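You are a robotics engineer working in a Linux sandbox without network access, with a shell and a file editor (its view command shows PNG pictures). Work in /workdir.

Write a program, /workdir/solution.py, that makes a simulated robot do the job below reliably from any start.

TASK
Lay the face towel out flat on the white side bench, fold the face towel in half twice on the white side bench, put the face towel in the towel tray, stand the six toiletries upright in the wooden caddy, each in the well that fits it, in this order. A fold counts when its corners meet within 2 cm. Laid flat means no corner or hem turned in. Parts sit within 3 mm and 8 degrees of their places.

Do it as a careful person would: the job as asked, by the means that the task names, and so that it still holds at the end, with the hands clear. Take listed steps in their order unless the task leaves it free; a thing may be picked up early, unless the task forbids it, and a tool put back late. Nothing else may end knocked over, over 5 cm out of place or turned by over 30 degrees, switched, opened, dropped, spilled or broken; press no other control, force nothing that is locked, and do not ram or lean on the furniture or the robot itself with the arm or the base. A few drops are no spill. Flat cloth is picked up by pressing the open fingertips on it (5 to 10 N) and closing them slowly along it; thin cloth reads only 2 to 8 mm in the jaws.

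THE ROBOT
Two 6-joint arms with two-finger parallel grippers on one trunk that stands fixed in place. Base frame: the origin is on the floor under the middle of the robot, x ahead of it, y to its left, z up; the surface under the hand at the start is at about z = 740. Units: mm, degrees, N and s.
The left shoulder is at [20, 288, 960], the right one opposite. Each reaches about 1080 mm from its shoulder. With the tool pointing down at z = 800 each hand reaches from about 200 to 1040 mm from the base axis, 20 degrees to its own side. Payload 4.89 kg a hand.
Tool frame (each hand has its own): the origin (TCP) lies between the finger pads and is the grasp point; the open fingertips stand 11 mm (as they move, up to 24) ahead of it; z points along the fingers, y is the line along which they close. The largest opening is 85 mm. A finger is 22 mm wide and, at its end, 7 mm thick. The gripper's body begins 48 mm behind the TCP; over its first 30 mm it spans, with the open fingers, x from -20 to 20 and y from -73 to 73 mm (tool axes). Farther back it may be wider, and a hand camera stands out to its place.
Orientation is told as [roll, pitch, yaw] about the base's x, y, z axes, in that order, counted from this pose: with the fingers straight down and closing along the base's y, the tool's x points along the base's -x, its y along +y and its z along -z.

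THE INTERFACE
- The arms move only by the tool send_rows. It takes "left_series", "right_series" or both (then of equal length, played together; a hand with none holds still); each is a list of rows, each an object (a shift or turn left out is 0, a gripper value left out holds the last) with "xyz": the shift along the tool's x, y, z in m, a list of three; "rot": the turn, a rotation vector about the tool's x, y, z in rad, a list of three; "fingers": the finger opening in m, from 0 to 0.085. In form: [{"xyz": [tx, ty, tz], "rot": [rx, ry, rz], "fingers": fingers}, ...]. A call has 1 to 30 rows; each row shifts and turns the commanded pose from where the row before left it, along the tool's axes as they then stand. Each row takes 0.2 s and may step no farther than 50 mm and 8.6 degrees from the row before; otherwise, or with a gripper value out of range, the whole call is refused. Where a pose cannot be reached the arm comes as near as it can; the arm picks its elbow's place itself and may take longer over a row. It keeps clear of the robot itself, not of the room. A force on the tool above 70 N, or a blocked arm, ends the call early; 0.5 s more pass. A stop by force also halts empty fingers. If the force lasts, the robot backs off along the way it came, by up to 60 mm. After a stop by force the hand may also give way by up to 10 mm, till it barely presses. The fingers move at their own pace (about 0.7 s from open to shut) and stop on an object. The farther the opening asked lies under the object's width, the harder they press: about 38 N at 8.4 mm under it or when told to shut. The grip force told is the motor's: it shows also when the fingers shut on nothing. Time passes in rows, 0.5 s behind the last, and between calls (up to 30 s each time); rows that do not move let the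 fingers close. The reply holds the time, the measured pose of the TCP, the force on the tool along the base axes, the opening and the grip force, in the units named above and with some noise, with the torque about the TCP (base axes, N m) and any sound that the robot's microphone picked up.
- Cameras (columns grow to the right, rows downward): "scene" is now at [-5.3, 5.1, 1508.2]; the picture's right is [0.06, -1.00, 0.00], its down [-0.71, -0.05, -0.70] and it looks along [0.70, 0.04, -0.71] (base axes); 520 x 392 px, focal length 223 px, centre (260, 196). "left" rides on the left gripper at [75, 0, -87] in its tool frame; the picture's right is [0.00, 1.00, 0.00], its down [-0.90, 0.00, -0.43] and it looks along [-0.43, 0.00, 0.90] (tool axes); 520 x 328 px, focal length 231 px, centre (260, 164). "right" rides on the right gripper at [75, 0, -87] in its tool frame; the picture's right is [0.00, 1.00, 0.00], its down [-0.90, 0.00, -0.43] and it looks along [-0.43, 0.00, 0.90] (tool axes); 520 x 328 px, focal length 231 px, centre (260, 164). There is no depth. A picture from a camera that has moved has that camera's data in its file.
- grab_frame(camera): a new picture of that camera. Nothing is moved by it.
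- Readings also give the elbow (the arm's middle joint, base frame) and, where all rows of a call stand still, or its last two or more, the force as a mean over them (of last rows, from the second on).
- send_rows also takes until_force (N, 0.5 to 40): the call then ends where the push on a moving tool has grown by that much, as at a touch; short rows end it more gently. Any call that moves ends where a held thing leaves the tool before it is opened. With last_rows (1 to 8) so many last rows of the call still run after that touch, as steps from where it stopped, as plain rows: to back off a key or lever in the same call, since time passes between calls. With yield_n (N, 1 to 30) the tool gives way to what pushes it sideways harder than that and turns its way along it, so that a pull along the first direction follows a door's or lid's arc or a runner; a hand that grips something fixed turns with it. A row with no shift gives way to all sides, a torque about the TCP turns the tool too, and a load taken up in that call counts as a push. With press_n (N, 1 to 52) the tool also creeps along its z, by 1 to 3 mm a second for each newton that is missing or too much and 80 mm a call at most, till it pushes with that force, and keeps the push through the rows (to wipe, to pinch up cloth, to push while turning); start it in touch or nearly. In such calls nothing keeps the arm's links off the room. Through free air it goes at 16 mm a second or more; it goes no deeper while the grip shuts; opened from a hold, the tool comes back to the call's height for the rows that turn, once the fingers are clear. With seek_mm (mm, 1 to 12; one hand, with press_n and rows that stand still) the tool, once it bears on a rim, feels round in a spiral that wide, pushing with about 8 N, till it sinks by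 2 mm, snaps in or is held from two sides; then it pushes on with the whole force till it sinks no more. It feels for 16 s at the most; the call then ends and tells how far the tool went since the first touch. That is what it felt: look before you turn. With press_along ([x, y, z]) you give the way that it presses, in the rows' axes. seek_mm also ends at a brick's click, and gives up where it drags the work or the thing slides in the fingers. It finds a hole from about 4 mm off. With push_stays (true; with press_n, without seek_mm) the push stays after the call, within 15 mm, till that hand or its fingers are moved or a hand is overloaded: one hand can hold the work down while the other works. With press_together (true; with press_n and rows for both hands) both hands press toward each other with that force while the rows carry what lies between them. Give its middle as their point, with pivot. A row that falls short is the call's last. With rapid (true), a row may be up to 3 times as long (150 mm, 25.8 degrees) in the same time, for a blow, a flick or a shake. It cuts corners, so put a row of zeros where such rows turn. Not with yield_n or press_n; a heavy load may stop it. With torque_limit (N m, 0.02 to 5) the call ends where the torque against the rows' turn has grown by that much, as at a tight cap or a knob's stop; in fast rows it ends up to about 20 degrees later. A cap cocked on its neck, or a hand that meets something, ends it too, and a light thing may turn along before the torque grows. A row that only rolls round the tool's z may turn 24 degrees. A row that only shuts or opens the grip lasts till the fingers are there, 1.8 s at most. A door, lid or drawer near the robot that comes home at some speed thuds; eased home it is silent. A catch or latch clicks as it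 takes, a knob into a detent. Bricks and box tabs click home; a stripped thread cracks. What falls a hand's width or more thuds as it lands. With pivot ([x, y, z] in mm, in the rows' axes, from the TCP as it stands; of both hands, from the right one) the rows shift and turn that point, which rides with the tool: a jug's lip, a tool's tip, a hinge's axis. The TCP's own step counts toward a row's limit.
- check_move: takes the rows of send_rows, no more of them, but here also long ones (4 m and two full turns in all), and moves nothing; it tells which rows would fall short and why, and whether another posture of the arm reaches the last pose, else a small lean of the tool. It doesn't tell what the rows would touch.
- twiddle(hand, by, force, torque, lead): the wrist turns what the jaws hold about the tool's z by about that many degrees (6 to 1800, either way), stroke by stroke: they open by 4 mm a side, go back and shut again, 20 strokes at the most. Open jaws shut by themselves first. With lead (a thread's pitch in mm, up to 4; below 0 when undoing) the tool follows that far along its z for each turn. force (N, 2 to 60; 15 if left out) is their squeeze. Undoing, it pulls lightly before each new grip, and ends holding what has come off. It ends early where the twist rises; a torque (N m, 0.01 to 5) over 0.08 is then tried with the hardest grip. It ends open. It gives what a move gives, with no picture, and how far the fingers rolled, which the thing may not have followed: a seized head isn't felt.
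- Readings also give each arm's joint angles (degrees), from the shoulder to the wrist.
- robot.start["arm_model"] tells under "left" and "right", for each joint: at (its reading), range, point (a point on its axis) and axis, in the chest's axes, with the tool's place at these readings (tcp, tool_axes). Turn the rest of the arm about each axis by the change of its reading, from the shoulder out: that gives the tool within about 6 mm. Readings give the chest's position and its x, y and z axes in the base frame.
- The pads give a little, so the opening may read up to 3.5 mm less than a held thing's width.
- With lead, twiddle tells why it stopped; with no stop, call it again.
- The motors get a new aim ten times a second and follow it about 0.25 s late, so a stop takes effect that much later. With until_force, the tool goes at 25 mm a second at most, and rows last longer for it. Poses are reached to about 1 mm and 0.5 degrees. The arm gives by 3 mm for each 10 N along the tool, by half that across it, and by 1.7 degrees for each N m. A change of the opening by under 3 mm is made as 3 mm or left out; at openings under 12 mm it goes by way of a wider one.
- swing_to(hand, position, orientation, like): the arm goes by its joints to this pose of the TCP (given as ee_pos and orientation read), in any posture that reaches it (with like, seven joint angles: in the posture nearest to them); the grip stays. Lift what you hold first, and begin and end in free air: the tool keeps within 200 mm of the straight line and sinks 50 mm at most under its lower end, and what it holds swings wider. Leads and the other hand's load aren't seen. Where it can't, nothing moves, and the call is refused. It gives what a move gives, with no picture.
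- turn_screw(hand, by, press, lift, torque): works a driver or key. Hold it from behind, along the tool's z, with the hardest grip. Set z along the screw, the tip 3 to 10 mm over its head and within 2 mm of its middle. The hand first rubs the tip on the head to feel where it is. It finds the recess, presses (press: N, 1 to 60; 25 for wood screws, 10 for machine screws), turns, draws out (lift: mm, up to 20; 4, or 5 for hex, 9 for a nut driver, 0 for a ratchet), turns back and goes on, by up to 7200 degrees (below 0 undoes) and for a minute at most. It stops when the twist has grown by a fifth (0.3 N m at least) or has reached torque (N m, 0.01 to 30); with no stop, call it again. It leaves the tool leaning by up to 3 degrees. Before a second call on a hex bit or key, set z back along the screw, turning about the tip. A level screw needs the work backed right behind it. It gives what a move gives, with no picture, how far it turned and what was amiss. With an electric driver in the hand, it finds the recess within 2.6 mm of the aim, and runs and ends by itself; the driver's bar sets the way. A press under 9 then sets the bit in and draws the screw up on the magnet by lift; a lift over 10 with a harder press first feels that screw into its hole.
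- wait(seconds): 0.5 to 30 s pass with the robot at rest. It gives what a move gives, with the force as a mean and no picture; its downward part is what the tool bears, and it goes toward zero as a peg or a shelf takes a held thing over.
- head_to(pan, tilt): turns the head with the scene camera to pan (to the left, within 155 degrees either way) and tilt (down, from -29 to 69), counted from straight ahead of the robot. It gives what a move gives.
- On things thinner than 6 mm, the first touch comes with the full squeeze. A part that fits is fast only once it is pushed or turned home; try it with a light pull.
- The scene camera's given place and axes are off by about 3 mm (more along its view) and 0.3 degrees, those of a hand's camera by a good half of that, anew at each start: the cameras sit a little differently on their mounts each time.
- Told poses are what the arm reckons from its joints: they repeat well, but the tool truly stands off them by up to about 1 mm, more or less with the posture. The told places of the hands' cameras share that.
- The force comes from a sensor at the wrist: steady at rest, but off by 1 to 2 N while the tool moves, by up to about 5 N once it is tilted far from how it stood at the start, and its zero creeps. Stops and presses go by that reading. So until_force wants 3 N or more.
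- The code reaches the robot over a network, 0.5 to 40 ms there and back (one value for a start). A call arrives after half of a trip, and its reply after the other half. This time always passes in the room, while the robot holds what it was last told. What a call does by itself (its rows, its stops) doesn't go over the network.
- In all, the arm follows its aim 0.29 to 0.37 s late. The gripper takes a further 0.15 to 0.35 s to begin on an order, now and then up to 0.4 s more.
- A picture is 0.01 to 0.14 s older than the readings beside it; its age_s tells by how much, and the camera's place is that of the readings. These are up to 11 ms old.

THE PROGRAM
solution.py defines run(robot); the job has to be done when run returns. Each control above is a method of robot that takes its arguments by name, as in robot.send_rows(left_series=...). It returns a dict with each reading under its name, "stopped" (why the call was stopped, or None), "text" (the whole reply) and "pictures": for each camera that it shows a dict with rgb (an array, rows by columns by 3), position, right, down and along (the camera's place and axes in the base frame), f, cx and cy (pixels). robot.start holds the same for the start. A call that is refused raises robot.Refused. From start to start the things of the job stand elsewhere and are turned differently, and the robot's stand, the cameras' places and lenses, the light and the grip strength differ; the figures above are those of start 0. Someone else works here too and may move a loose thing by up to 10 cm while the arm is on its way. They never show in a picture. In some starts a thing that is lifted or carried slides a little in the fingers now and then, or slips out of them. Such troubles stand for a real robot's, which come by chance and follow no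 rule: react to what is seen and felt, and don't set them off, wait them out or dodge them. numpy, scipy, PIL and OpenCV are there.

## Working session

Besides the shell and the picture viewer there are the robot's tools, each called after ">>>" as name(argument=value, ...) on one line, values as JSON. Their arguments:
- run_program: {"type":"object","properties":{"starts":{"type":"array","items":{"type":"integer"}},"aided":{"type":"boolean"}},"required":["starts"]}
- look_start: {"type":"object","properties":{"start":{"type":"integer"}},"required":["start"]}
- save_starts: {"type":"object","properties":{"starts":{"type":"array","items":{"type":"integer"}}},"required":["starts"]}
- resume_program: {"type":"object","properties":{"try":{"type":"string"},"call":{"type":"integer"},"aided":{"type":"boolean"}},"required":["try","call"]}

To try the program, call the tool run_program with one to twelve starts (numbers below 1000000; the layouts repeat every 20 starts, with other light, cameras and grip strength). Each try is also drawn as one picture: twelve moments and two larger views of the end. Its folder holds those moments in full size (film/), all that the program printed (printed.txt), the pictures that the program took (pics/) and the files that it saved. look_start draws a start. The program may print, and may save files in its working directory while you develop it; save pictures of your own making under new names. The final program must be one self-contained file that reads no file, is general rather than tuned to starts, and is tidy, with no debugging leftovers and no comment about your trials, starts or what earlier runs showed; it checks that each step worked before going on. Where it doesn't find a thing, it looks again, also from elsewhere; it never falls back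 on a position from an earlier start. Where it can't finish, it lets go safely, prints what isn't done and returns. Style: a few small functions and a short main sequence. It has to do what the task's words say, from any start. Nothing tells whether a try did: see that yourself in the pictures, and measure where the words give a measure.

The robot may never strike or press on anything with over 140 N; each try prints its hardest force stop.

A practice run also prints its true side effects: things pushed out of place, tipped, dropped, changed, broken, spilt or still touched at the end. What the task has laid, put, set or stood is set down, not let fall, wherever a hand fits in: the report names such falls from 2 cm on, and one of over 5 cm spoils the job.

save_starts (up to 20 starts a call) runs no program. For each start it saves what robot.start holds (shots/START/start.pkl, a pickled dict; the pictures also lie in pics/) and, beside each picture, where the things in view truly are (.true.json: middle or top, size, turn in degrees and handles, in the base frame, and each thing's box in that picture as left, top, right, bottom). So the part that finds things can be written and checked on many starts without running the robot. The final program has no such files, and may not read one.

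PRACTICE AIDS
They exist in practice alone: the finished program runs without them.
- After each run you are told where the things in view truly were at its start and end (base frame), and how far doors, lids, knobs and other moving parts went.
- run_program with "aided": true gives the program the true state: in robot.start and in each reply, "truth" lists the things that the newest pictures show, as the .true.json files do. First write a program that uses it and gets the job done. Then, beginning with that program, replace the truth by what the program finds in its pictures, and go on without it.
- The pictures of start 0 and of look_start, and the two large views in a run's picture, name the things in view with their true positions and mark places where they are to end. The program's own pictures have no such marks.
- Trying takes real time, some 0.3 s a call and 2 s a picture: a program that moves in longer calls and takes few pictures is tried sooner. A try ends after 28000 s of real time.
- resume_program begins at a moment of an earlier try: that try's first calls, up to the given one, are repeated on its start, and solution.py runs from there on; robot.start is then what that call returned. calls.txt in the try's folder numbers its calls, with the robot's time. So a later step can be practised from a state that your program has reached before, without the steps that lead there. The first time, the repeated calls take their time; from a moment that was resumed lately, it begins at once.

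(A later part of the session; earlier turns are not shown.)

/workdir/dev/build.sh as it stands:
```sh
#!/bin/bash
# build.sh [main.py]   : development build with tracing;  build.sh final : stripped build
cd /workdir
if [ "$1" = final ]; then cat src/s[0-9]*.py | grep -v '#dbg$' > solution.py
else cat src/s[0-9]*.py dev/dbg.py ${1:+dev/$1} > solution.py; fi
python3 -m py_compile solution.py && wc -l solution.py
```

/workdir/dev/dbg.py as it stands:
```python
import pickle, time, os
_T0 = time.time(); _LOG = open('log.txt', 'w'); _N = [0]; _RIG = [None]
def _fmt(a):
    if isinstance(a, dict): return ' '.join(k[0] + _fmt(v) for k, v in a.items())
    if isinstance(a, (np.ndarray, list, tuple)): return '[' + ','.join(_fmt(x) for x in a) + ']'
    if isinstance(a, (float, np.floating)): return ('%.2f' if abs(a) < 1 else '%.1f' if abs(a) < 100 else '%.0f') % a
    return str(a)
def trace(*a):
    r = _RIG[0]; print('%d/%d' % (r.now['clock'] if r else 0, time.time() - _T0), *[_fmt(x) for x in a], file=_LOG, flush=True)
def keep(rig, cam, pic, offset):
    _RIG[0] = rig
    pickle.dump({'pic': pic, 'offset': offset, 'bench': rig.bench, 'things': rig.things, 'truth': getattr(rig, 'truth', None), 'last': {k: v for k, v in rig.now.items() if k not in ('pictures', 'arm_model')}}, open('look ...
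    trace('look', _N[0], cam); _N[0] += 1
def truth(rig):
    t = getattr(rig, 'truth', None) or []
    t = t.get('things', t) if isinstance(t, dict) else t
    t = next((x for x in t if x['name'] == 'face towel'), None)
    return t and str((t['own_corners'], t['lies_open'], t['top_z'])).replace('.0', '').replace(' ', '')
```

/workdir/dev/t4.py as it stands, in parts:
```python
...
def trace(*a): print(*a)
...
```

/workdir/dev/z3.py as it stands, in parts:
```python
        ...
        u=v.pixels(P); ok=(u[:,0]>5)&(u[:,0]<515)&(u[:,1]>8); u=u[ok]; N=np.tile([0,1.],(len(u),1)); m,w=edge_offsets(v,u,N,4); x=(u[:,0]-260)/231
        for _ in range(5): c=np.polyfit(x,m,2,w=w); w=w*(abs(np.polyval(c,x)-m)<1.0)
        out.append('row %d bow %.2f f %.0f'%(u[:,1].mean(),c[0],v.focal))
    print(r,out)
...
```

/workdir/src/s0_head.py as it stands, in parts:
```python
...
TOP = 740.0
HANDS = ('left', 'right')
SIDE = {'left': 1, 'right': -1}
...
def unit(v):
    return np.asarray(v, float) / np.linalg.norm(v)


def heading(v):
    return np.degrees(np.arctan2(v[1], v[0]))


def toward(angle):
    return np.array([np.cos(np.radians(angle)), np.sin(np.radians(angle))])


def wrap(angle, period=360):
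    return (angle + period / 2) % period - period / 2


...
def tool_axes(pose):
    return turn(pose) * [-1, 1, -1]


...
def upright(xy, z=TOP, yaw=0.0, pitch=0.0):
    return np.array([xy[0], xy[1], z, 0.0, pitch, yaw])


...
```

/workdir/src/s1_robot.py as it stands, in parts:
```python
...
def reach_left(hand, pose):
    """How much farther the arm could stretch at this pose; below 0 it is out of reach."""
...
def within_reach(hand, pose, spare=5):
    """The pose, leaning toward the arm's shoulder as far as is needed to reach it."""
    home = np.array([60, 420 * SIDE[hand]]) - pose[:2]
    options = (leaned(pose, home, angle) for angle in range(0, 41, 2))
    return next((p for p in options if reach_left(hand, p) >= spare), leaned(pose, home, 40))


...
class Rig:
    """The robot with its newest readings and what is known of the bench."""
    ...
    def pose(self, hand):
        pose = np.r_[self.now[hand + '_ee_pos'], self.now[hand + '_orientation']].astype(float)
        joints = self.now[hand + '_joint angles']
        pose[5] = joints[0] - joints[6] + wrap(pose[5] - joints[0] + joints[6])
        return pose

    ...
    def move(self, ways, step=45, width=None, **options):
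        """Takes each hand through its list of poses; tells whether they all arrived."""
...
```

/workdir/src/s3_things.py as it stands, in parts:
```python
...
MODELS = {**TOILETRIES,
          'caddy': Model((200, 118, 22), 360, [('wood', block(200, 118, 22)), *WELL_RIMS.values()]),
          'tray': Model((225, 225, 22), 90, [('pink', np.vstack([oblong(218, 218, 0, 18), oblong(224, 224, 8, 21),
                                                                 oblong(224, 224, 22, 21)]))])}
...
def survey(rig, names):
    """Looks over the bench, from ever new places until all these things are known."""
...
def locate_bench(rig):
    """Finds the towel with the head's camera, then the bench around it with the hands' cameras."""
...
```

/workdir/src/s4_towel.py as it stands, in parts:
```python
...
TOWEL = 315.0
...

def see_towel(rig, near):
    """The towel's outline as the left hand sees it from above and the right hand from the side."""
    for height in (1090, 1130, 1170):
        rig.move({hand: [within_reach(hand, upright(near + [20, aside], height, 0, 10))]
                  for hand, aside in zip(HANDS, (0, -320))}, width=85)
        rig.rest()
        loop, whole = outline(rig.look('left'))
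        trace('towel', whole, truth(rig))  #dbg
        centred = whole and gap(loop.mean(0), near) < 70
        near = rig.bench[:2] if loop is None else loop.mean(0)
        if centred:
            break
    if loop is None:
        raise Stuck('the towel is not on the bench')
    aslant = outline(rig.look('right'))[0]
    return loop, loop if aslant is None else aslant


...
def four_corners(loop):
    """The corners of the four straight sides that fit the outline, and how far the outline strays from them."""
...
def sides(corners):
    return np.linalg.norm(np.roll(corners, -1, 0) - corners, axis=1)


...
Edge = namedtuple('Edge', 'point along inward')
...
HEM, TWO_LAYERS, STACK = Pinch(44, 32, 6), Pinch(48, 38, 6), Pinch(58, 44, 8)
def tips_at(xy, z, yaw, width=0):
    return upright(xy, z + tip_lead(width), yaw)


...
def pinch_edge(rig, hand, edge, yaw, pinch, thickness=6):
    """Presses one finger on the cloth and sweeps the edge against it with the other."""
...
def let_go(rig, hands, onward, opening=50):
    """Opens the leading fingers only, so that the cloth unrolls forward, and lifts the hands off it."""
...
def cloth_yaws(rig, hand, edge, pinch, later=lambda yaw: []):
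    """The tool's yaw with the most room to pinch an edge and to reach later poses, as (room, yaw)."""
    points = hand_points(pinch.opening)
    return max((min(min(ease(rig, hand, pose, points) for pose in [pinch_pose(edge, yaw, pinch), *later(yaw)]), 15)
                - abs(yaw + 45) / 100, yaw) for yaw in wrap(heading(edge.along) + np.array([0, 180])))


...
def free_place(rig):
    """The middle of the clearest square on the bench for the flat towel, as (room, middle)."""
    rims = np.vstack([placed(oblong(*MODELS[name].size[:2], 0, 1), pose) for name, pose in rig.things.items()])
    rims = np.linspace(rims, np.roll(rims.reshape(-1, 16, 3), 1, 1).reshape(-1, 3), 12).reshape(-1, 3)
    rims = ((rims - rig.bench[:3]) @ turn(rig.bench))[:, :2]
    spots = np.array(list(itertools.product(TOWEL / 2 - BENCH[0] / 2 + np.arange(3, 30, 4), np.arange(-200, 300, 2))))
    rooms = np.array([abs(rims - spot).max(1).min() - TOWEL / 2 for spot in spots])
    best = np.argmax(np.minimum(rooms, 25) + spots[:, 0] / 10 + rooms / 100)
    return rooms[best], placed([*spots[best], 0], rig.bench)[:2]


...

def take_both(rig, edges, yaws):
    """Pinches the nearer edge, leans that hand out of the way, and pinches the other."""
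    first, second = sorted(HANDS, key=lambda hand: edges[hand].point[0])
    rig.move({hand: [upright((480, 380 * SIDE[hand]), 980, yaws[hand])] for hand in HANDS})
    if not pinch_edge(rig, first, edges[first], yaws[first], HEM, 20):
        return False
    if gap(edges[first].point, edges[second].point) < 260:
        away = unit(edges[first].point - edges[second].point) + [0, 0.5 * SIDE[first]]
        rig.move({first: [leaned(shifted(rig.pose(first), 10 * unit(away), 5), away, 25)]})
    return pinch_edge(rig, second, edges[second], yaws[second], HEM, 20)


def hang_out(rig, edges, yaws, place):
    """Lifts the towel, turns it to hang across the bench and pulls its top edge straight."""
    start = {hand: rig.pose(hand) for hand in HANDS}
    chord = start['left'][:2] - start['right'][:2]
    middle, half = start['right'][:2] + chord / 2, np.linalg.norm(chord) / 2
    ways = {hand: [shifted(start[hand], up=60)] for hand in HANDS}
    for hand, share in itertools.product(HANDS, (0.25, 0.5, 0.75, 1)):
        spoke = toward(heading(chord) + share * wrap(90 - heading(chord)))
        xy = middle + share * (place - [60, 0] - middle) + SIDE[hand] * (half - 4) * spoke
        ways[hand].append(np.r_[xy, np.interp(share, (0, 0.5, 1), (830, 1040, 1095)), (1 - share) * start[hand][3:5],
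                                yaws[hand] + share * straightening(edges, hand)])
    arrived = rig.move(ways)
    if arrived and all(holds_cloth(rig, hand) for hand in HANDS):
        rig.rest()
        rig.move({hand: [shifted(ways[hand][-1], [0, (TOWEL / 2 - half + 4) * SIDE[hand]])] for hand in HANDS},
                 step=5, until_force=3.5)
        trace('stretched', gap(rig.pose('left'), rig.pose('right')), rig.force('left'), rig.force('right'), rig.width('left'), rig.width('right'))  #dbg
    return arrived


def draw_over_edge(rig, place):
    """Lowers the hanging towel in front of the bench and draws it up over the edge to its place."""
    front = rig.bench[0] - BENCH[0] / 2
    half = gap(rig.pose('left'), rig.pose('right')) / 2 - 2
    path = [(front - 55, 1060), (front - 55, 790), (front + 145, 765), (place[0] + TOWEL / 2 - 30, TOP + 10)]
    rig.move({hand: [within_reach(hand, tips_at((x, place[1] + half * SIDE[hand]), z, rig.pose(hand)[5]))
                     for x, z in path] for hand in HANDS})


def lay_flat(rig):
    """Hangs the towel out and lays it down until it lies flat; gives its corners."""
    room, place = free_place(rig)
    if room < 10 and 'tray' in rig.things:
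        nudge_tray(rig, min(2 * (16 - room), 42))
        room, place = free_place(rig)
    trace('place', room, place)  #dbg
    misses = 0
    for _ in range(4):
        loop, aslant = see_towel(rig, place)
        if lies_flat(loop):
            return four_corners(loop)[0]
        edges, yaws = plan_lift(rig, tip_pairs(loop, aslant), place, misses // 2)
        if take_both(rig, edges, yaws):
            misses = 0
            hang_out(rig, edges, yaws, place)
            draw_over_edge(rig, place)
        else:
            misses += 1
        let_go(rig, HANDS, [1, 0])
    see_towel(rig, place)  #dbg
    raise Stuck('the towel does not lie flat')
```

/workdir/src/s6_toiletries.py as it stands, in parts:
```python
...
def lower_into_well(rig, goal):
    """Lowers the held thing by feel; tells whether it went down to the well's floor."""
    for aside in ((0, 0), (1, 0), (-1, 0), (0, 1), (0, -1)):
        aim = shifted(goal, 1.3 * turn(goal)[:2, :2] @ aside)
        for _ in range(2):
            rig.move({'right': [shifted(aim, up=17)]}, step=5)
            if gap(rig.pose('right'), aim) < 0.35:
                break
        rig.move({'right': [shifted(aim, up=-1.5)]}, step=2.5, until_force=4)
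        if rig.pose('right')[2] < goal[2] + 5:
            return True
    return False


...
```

View /workdir/v/m.png

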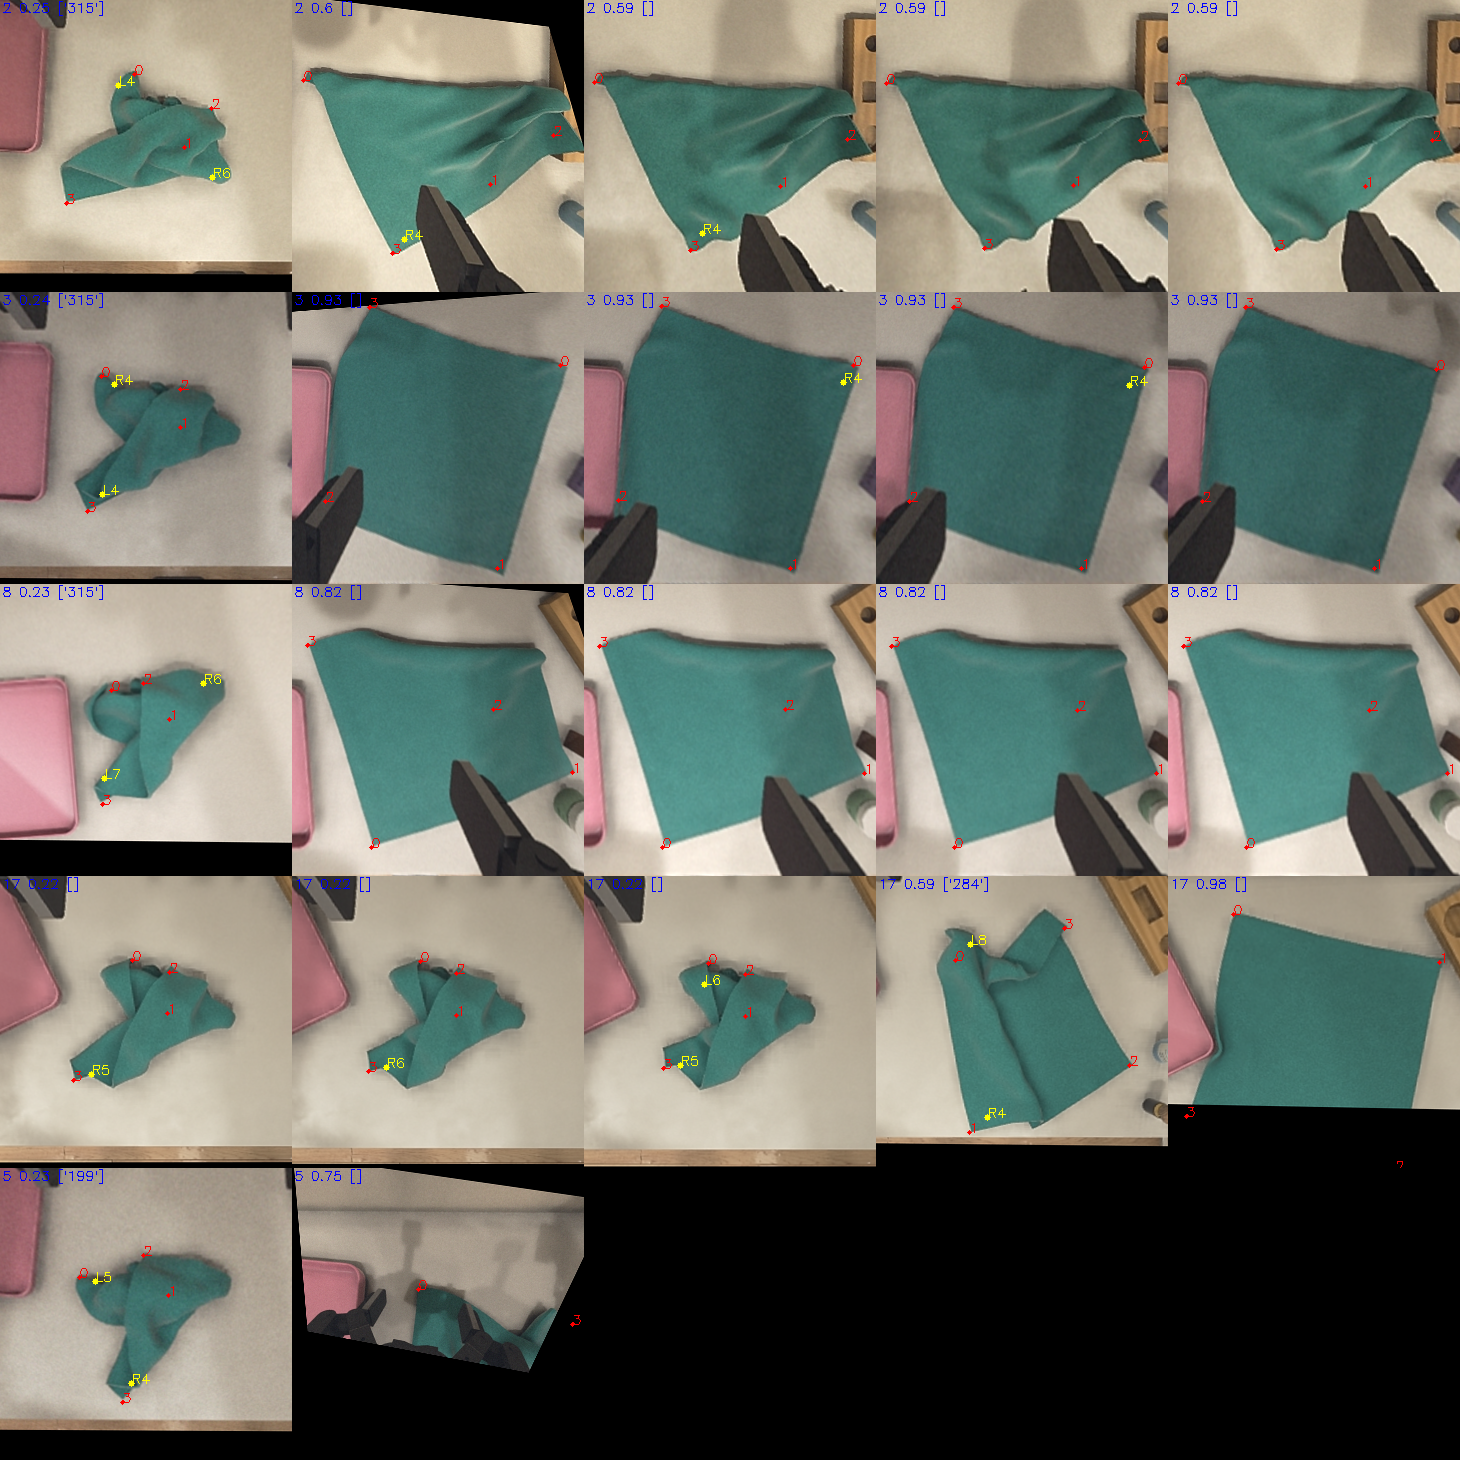

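```bash
cd /workdir/runs; grep -vE 'find|look|pair' 014_start3/log.txt | sed -n 6,36p | cut -c1-215; grep -vE 'find|look|pair' 014_start14/log.txt | sed -n 6,14p | cut -c1-215; tail -5 014_start14/calls.txt | cut -c1-300
```

```text
9/15 move None l[705,29.8,1090,0.00,10.0,0.00] r[705,-290,1090,0.00,10.0,0.00] l[-1.3,2.6,-0.50] r[0.94,-0.04,0.00]
10/16 towel True ([[782,131,745],[707,14,744],[763,14,758],[584,152,743]],0.24,799)
10/17 flat? [4693,275,202,4333] 36.0
14/21 move None l[480,380,980,0.00,0.00,22.7] r[480,-380,980,0.00,0.00,-8.4] l[-0.90,-0.80,1.5] r[0.10,-1.0,-0.10]
14/21 travel 162 1
16/24 move None l[601,149,842,0.00,0.00,22.7] l[0.32,-1.1,0.14]
17/27 move None l[601,149,782,0.00,0.00,22.7] l[-0.38,0.11,0.44]
21/40 pinched left 4.0 [609,130,772,-0.40,0.00,22.4] [-1.4,0.90,5.2] None
23/46 move None l[601,136,777,-20.9,-14.6,25.1] l[-0.22,0.36,-2.0]
23/46 travel 13.7 1
26/57 move None r[774,131,842,0.00,0.00,-8.4] r[1.6,0.14,2.4]
27/62 move None r[774,131,782,0.00,0.00,-8.4] r[0.09,-0.76,0.04]
31/75 pinched right 4.5 [771,111,770,0.30,-0.10,-8.6] [0.20,1.8,5.3] None
37/95 move None l[625,112,1095,-0.00,-0.00,-90.0] r[625,-52.3,1095,0.00,-0.00,-90.0] l[-0.86,-0.21,-0.60] r[-0.06,0.73,-3.2]
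41/110 move None l[625,187,1095,0.00,0.00,-90.0] r[625,-128,1095,0.00,0.00,-90.0] l[0.04,-0.34,-0.30] r[0.24,-0.64,-0.10]
41/110 stretched 315 [-0.20,-1.6,0.00] [-0.30,1.7,-0.10] 3.2 4.0
46/129 move None l[813,185,774,38.7,-10.8,266] r[813,-126,774,0.00,0.00,-89.9] l[-0.36,0.71,-1.2] r[1.5,0.41,0.17]
50/140 move None l[849,186,895,38.7,-10.8,266] r[851,-126,896,0.20,0.30,-89.9] l[0.10,0.20,-1.6] r[0.20,0.20,0.10]
54/145 move None l[705,29.8,1090,0.00,10.0,0.00] r[705,-290,1090,0.00,10.0,0.00] l[97.7,103,-132] r[87.7,107,-121]
55/147 towel False ([[822,-139,743],[524,-46,746],[623,207,793],[908,143,749]],0.93,793)
56/148 move None l[736,41.2,1130,-2.0,6.5,-0.28] r[736,-279,1130,0.00,10.0,0.00] l[66.8,89.7,-171] r[54.9,91.5,-155]
57/150 towel False ([[822,-139,743],[524,-46,746],[623,207,793],[908,143,749]],0.93,793)
58/151 move None l[736,41.1,1170,-4.9,1.3,-0.48] r[736,-279,1170,0.00,10.0,0.00] l[66.7,87.5,-210] r[53.0,88.5,-188]
59/153 towel False ([[822,-139,743],[524,-46,746],[623,207,793],[908,143,749]],0.93,793)
59/153 flat? [238,324,352,324] 41.5
60/155 move None l[480,380,980,0.00,0.00,-18.0] r[480,-380,980,0.00,0.00,-15.3] l[322,-251,-19.7] r[298,182,2.6]
60/155 travel -95.0 1
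62/157 move None l[533,-48.5,842,0.00,0.00,-18.0] l[267,176,117]
65/161 move None l[837,126,1079,24.5,-3.7,180] r[814,-198,1102,-0.10,4.5,-50.4] l[-0.10,0.20,-0.40] r[0.50,0.60,0.20]
67/163 move None l[705,29.8,1090,0.00,10.0,0.00] r[705,-290,1090,0.00,10.0,0.00] l[132,96.8,-10.5] r[104,89.4,11.7]
68/165 towel False ([[822,-139,743],[524,-46,746],[623,207,793],[908,143,749]],0.93,793)
10/16 move None l[765,69.5,1090,-0.90,8.2,-0.14] r[765,-250,1090,0.00,10.0,0.00] l[0.58,-1.2,-0.30] r[-0.12,-0.44,-0.30]
11/18 towel True ([[901,66,746],[819,18,743],[881,18,759],[727,167,743]],0.22,802)
11/18 flat? [166,254,10.0,262] 32.8
16/22 move None l[480,380,980,0.00,0.00,-96.7] r[480,-380,980,0.00,0.00,21.8] l[0.60,-0.50,-0.90] r[-0.50,-0.20,1.3]
16/23 travel -95.0 1
19/27 move None l[740,150,842,0.00,0.00,-96.7] l[-205,178,109]
23/31 move None l[570,329,1071,-0.40,-0.20,190] r[516,-380,1102,-0.30,0.40,21.7] l[0.50,-0.40,-0.30] r[-0.10,-0.80,0.00]
24/33 move None l[765,69.5,1090,-0.90,8.2,-0.14] r[765,-250,1090,0.00,10.0,0.00] l[-193,257,-19.0] r[-239,-124,10.6]
25/35 towel False ([[901,66,746],[819,18,743],[881,18,759],[727,167,743]],0.22,802)
25 27.9 s grab_frame
26 28.8 s send_rows
27 29.8 s wait
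28 29.8 s grab_frame
29 29.9 s grab_frame
```

```bash
cd /workdir; python3 - <<'E'
p='/workdir/src/s1_robot.py'; s=open(p).read()
s=s.replace('''        pose[5] = joints[0] - joints[6] + wrap(pose[5] - joints[0] + joints[6])
''','''        wound = SIDE[hand] * (joints[6] - joints[0])
        pose[5] = wound + wrap(pose[5] - wound)
''')
open(p,'w').write(s)
E
cd runs; for s in 0 12 17 19; do echo == $s; grep -vE 'find|look|pair|flat|towel' 014_start$s/log.txt | awk '/pinched/{print substr($0,1,100)} /move/{n=split($0,a,/[lr]\[/); e=a[n]; gsub(/\]/,"",e); split(e,b,","); e2=a[n-1]; gsub(/\]/,"",e2); split(e2,c,","); if (b[1]^2+b[2]^2+b[3]^2>64 || (n>3 && c[1]^2+c[2]^2+c[3]^2>64)) print substr($0,1,150)}' | head -6; done; grep -E 'stretched|flat' 014_start{1,2,5,8,17}/log.txt | cut -c1-130 | grep -v 'flat.*[0-9][0-9]\.[0-9]$'
```

```text
== 0
30/42 move None l[675,135,842,0.00,0.00,-98.8] l[-156,195,112]
35/49 move None l[734,104,1090,0.00,10.0,0.00] r[734,-216,1090,0.00,10.0,0.00] l[-178,224,-16.3] r[-209,-157,9.4]
37/53 move None l[729,56.7,1130,-0.96,8.2,-0.15] r[729,-263,1130,0.00,10.0,0.00] l[-171,270,-55.9] r[-195,-105,-29.5]
39/56 move None l[728,56.4,1170,-2.9,4.7,-0.37] r[728,-264,1170,0.00,10.0,0.00] l[-171,269,-94.7] r[-186,-101,-66.3]
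41/61 move None l[480,380,980,0.00,0.00,-92.5] r[480,-380,980,0.00,0.00,-79.3] l[77.2,-57.3,94.6] r[58.8,14.1,117]
44/65 move None l[676,135,842,0.00,0.00,-92.5] l[-118,185,231]
== 12
28/47 pinched right 4.7 [683,238,769,0.20,-0.20,14.3] [-0.50,1.5,5.6] None
31/60 move None l[842,219,842,0.00,0.00,-13.9] l[-230,102,88.7]
56/113 pinched right 4.0 [793,97.8,781,0.50,0.10,-106] [2.5,0.10,5.2] None
61/134 move None l[840,215,842,0.00,0.00,-130] l[-324,144,124]
67/151 move None l[756,72.1,1090,0.00,10.0,0.00] r[756,-248,1090,0.00,10.0,0.00] l[-202,284,-3.7] r[68.7,323,-181]
69/155 move None l[750,147,1130,0.00,10.0,0.00] r[750,-173,1130,0.00,10.0,0.00] l[-196,209,-43.9] r[71.4,238,-212]
== 17
30/51 pinched right 4.8 [658,222,769,0.20,-0.20,-13.9] [-0.40,0.50,6.6] None
34/64 move None l[798,194,842,0.00,0.00,32.5] l[-183,106,79.2]
55/102 pinched right 5.5 [670,212,770,0.30,-0.20,-22.6] [0.00,1.9,5.5] None
59/115 move None l[799,195,842,0.00,0.00,31.9] l[-161,93.5,68.7]
79/152 pinched right 4.8 [676,205,770,0.40,-0.10,-29.4] [-0.50,1.2,5.8] None
89/191 pinched left 6.0 [795,169,784,0.40,0.10,-65.8] [1.8,0.40,6.2] None
== 19
43/66 pinched left 0.00 [710,191,770,0.10,0.00,-76.4] [-1.3,-0.60,5.5] None
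65/106 pinched right 4.5 [745,-20.5,773,0.20,0.30,-61.0] [-1.1,-1.3,5.6] None
71/126 move None l[739,193,842,0.00,0.00,-94.7] l[-206,146,111]
77/139 move None l[713,31.9,1090,0.00,10.0,0.00] r[713,-288,1090,0.00,10.0,0.00] l[-142,305,-17.1] r[65.0,248,-186]
79/142 move None l[760,76.4,1130,-2.6,4.6,-0.34] r[760,-244,1130,0.00,10.0,0.00] l[-188,259,-57.2] r[17.3,194,-216]
81/145 move None l[759,76.2,1170,-4.4,1.0,-0.42] r[759,-244,1170,0.00,10.0,0.00] l[-186,258,-97.2] r[18.1,186,-246]
014_start1/log.txt:42/98 stretched 259 [-0.50,-2.6,-0.10] [0.30,3.1,0.00] 2.1 3.5
014_start1/log.txt:56/130 flat? [315,315,318,317] 4.4
014_start2/log.txt:45/115 stretched 315 [-0.10,-0.50,-0.20] [-0.30,1.1,-0.20] 4.0 2.8
014_start5/log.txt:39/103 stretched 199 [0.00,-0.10,-0.40] [0.20,0.00,-0.40] 3.6 3.6
014_start5/log.txt:53/137 flat? [76.7,63.9,62.0,67.9] 6.6
014_start8/log.txt:40/104 stretched 315 [0.10,-0.90,-1.3] [0.40,1.6,-0.40] 6.8 4.0
014_start17/log.txt:139/349 stretched 284 [-0.40,-1.6,-0.50] [-0.30,1.8,-0.50] 6.5 4.3
```

```bash
cd /workdir; python3 - <<'E'
p='/workdir/src/s4_towel.py'; s=open(p).read()
s=s.replace('''        rig.move({hand: [within_reach(hand, upright(near + [20, aside], height, 0, 10))]
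                  for hand, aside in zip(HANDS, (0, -320))}, width=85)
''','''        left = overlook('left', near, height)
        rig.move({'left': [left], 'right': [overlook('right', [near[0], left[1] - 320], height)]}, width=85)
''')
s=s.replace('''def see_towel(''','''def overlook(hand, spot, height):
    """A pose in reach from which the spot lies in the middle of the hand camera's free view."""
    for pitch in range(10, -31, -4):
        pose = upright(spot, height, 0, pitch)
        eye, ray = np.array([[75, 0, -87], [-0.22, 0, 1]]) @ tool_axes(pose).T
        pose[:2] -= (eye + ray * (TOP - height - eye[2]) / ray[2])[:2]
        if reach_left(hand, pose) > 5:
            break
    return pose


def see_towel(''')
s=s.replace('''    rig.move({hand: [upright((480, 380 * SIDE[hand]), 980, yaws[hand])] for hand in HANDS})
''','''    rig.move({hand: [within_reach(hand, upright(edges[hand].point + [0, 230 * SIDE[hand]], 930, yaws[hand]))]
              for hand in HANDS})
''')
s=s.replace("def take_both(rig, edges, yaws):","def take_both(rig, edges, yaws, thickness):").replace("HEM, 20)","HEM, thickness)").replace("take_both(rig, edges, yaws):\n            misses","take_both(rig, edges, yaws, 20):\n            misses")
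s=s.replace("place[0] + TOWEL / 2 - 30","place[0] + TOWEL / 2 - 20").replace("np.arange(3, 30, 4)","np.arange(4, 14, 4)")
s=s.replace("until_force=3.5","until_force=4").replace("for _ in range(4):\n        loop, aslant","for _ in range(5):\n        loop, aslant")
open(p,'w').write(s)
E
cat > src/s5_fold.py <<'E'
# ---------------------------------------------------------------- folding

def side_facing(corners, way):
    """The corners in anticlockwise order, beginning with the two ends of the side that faces this way."""
    middles = (corners + np.roll(corners, -1, 0)) / 2
    return np.roll(corners, -int(np.argmax(middles @ way)), 0)


def crossing(corners, share):
    """The edge at this share of the first side, and the distance from it to the opposite side."""
    point = corners[0] + share * (corners[1] - corners[0])
    across = corners[3] + share * (corners[2] - corners[3]) - point
    inward = unit(across)
    return Edge(point, np.array([inward[1], -inward[0]]), inward), np.linalg.norm(across)


def fold_path(hand, edge, length, yaw, short, height):
    """The arc over which a pinched edge is carried to the opposite one."""
    arc = [(0.15 * length, 45), (0.29 * length, 103), (0.48 * length, 123), (0.67 * length, 90),
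           (length - short - 22, height + 19), (length - short, height)]
    return [within_reach(hand, tips_at(edge.point + run * edge.inward, TOP + z, yaw)) for run, z in arc]


def fold_toward_front(rig, corners):
    """Lays the far hem on the near one with both hands."""
    corners = side_facing(corners, [1, 0])
    edges, lengths, yaws = {}, {}, {}
    for hand, share in (('right', 0.05), ('left', 0.95)):
        edges[hand], lengths[hand] = crossing(corners, share)
        yaws[hand] = cloth_yaws(rig, hand, edges[hand], HEM)[1]
    if take_both(rig, edges, yaws, 6):
        rig.move({hand: fold_path(hand, edges[hand], lengths[hand], yaws[hand], 32.5, 15) for hand in HANDS}, step=30)
    let_go(rig, HANDS, edges['left'].inward)


def fold_toward_right(rig, corners):
    """Lays the strip's left end on its right end."""
    edge, length = crossing(side_facing(corners, [0, 1]), 0.55)
    yaw = cloth_yaws(rig, 'left', edge, TWO_LAYERS)[1]
    rig.move({'right': [upright((500, -450), 1000)]})
    if pinch_edge(rig, 'left', edge, yaw, TWO_LAYERS, 10):
        rig.move({'left': fold_path('left', edge, length, yaw, 34, 22)}, step=30)
    let_go(rig, ['left'], edge.inward, 46)


def carry_to_tray(rig, corners):
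    """Takes the folded towel by its crease and draws it over the tray's rim."""
    edge, length = crossing(side_facing(corners, [0, 1]), 0.5)
    yaw = cloth_yaws(rig, 'left', edge, STACK)[1]
    tray = rig.things['tray']
    onward = toward(90 + wrap(tray[5], 90))
    rig.move({'right': [upright((500, -450), 1000)]})
    if pinch_edge(rig, 'left', edge, yaw, STACK, 22):
        turned = yaw + wrap(heading(-onward) - heading(edge.inward))
        way = [tips_at(edge.point + edge.inward * run, TOP + z, yaw) for run, z in ((50, 60), (80, 150))]
        way += [tips_at(tray[:2] + run * onward, TOP + z, turned)
                for run, z in ((-140, 150), (-130, 115), (-40, 75), (length / 2 - STACK.depth, 25))]
        rig.move({'left': [within_reach('left', pose) for pose in way]}, step=25)
    let_go(rig, ['left'], onward, 56)


E
cat > dev/m_fold.py <<'E'
def run(robot):
    rig = Rig(robot)
    locate_bench(rig)
    survey(rig, list(MODELS))
    try:
        corners = lay_flat(rig)
    except Stuck as e:
        print(e); return
    fold_toward_front(rig, corners)
    corners, stray = four_corners(see_towel(rig, corners.mean(0) - [70, 0])[0]); trace('strip', corners, sides(corners), stray)
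    fold_toward_right(rig, corners)
    corners, stray = four_corners(see_towel(rig, corners.mean(0) - [0, 70])[0]); trace('stack', corners, sides(corners), stray)
    carry_to_tray(rig, corners)
    corners, stray = four_corners(see_towel(rig, rig.things['tray'][:2])[0]); trace('intray', corners, sides(corners), stray)
E
dev/build.sh m_fold.py
```

```text
1160 solution.py
```

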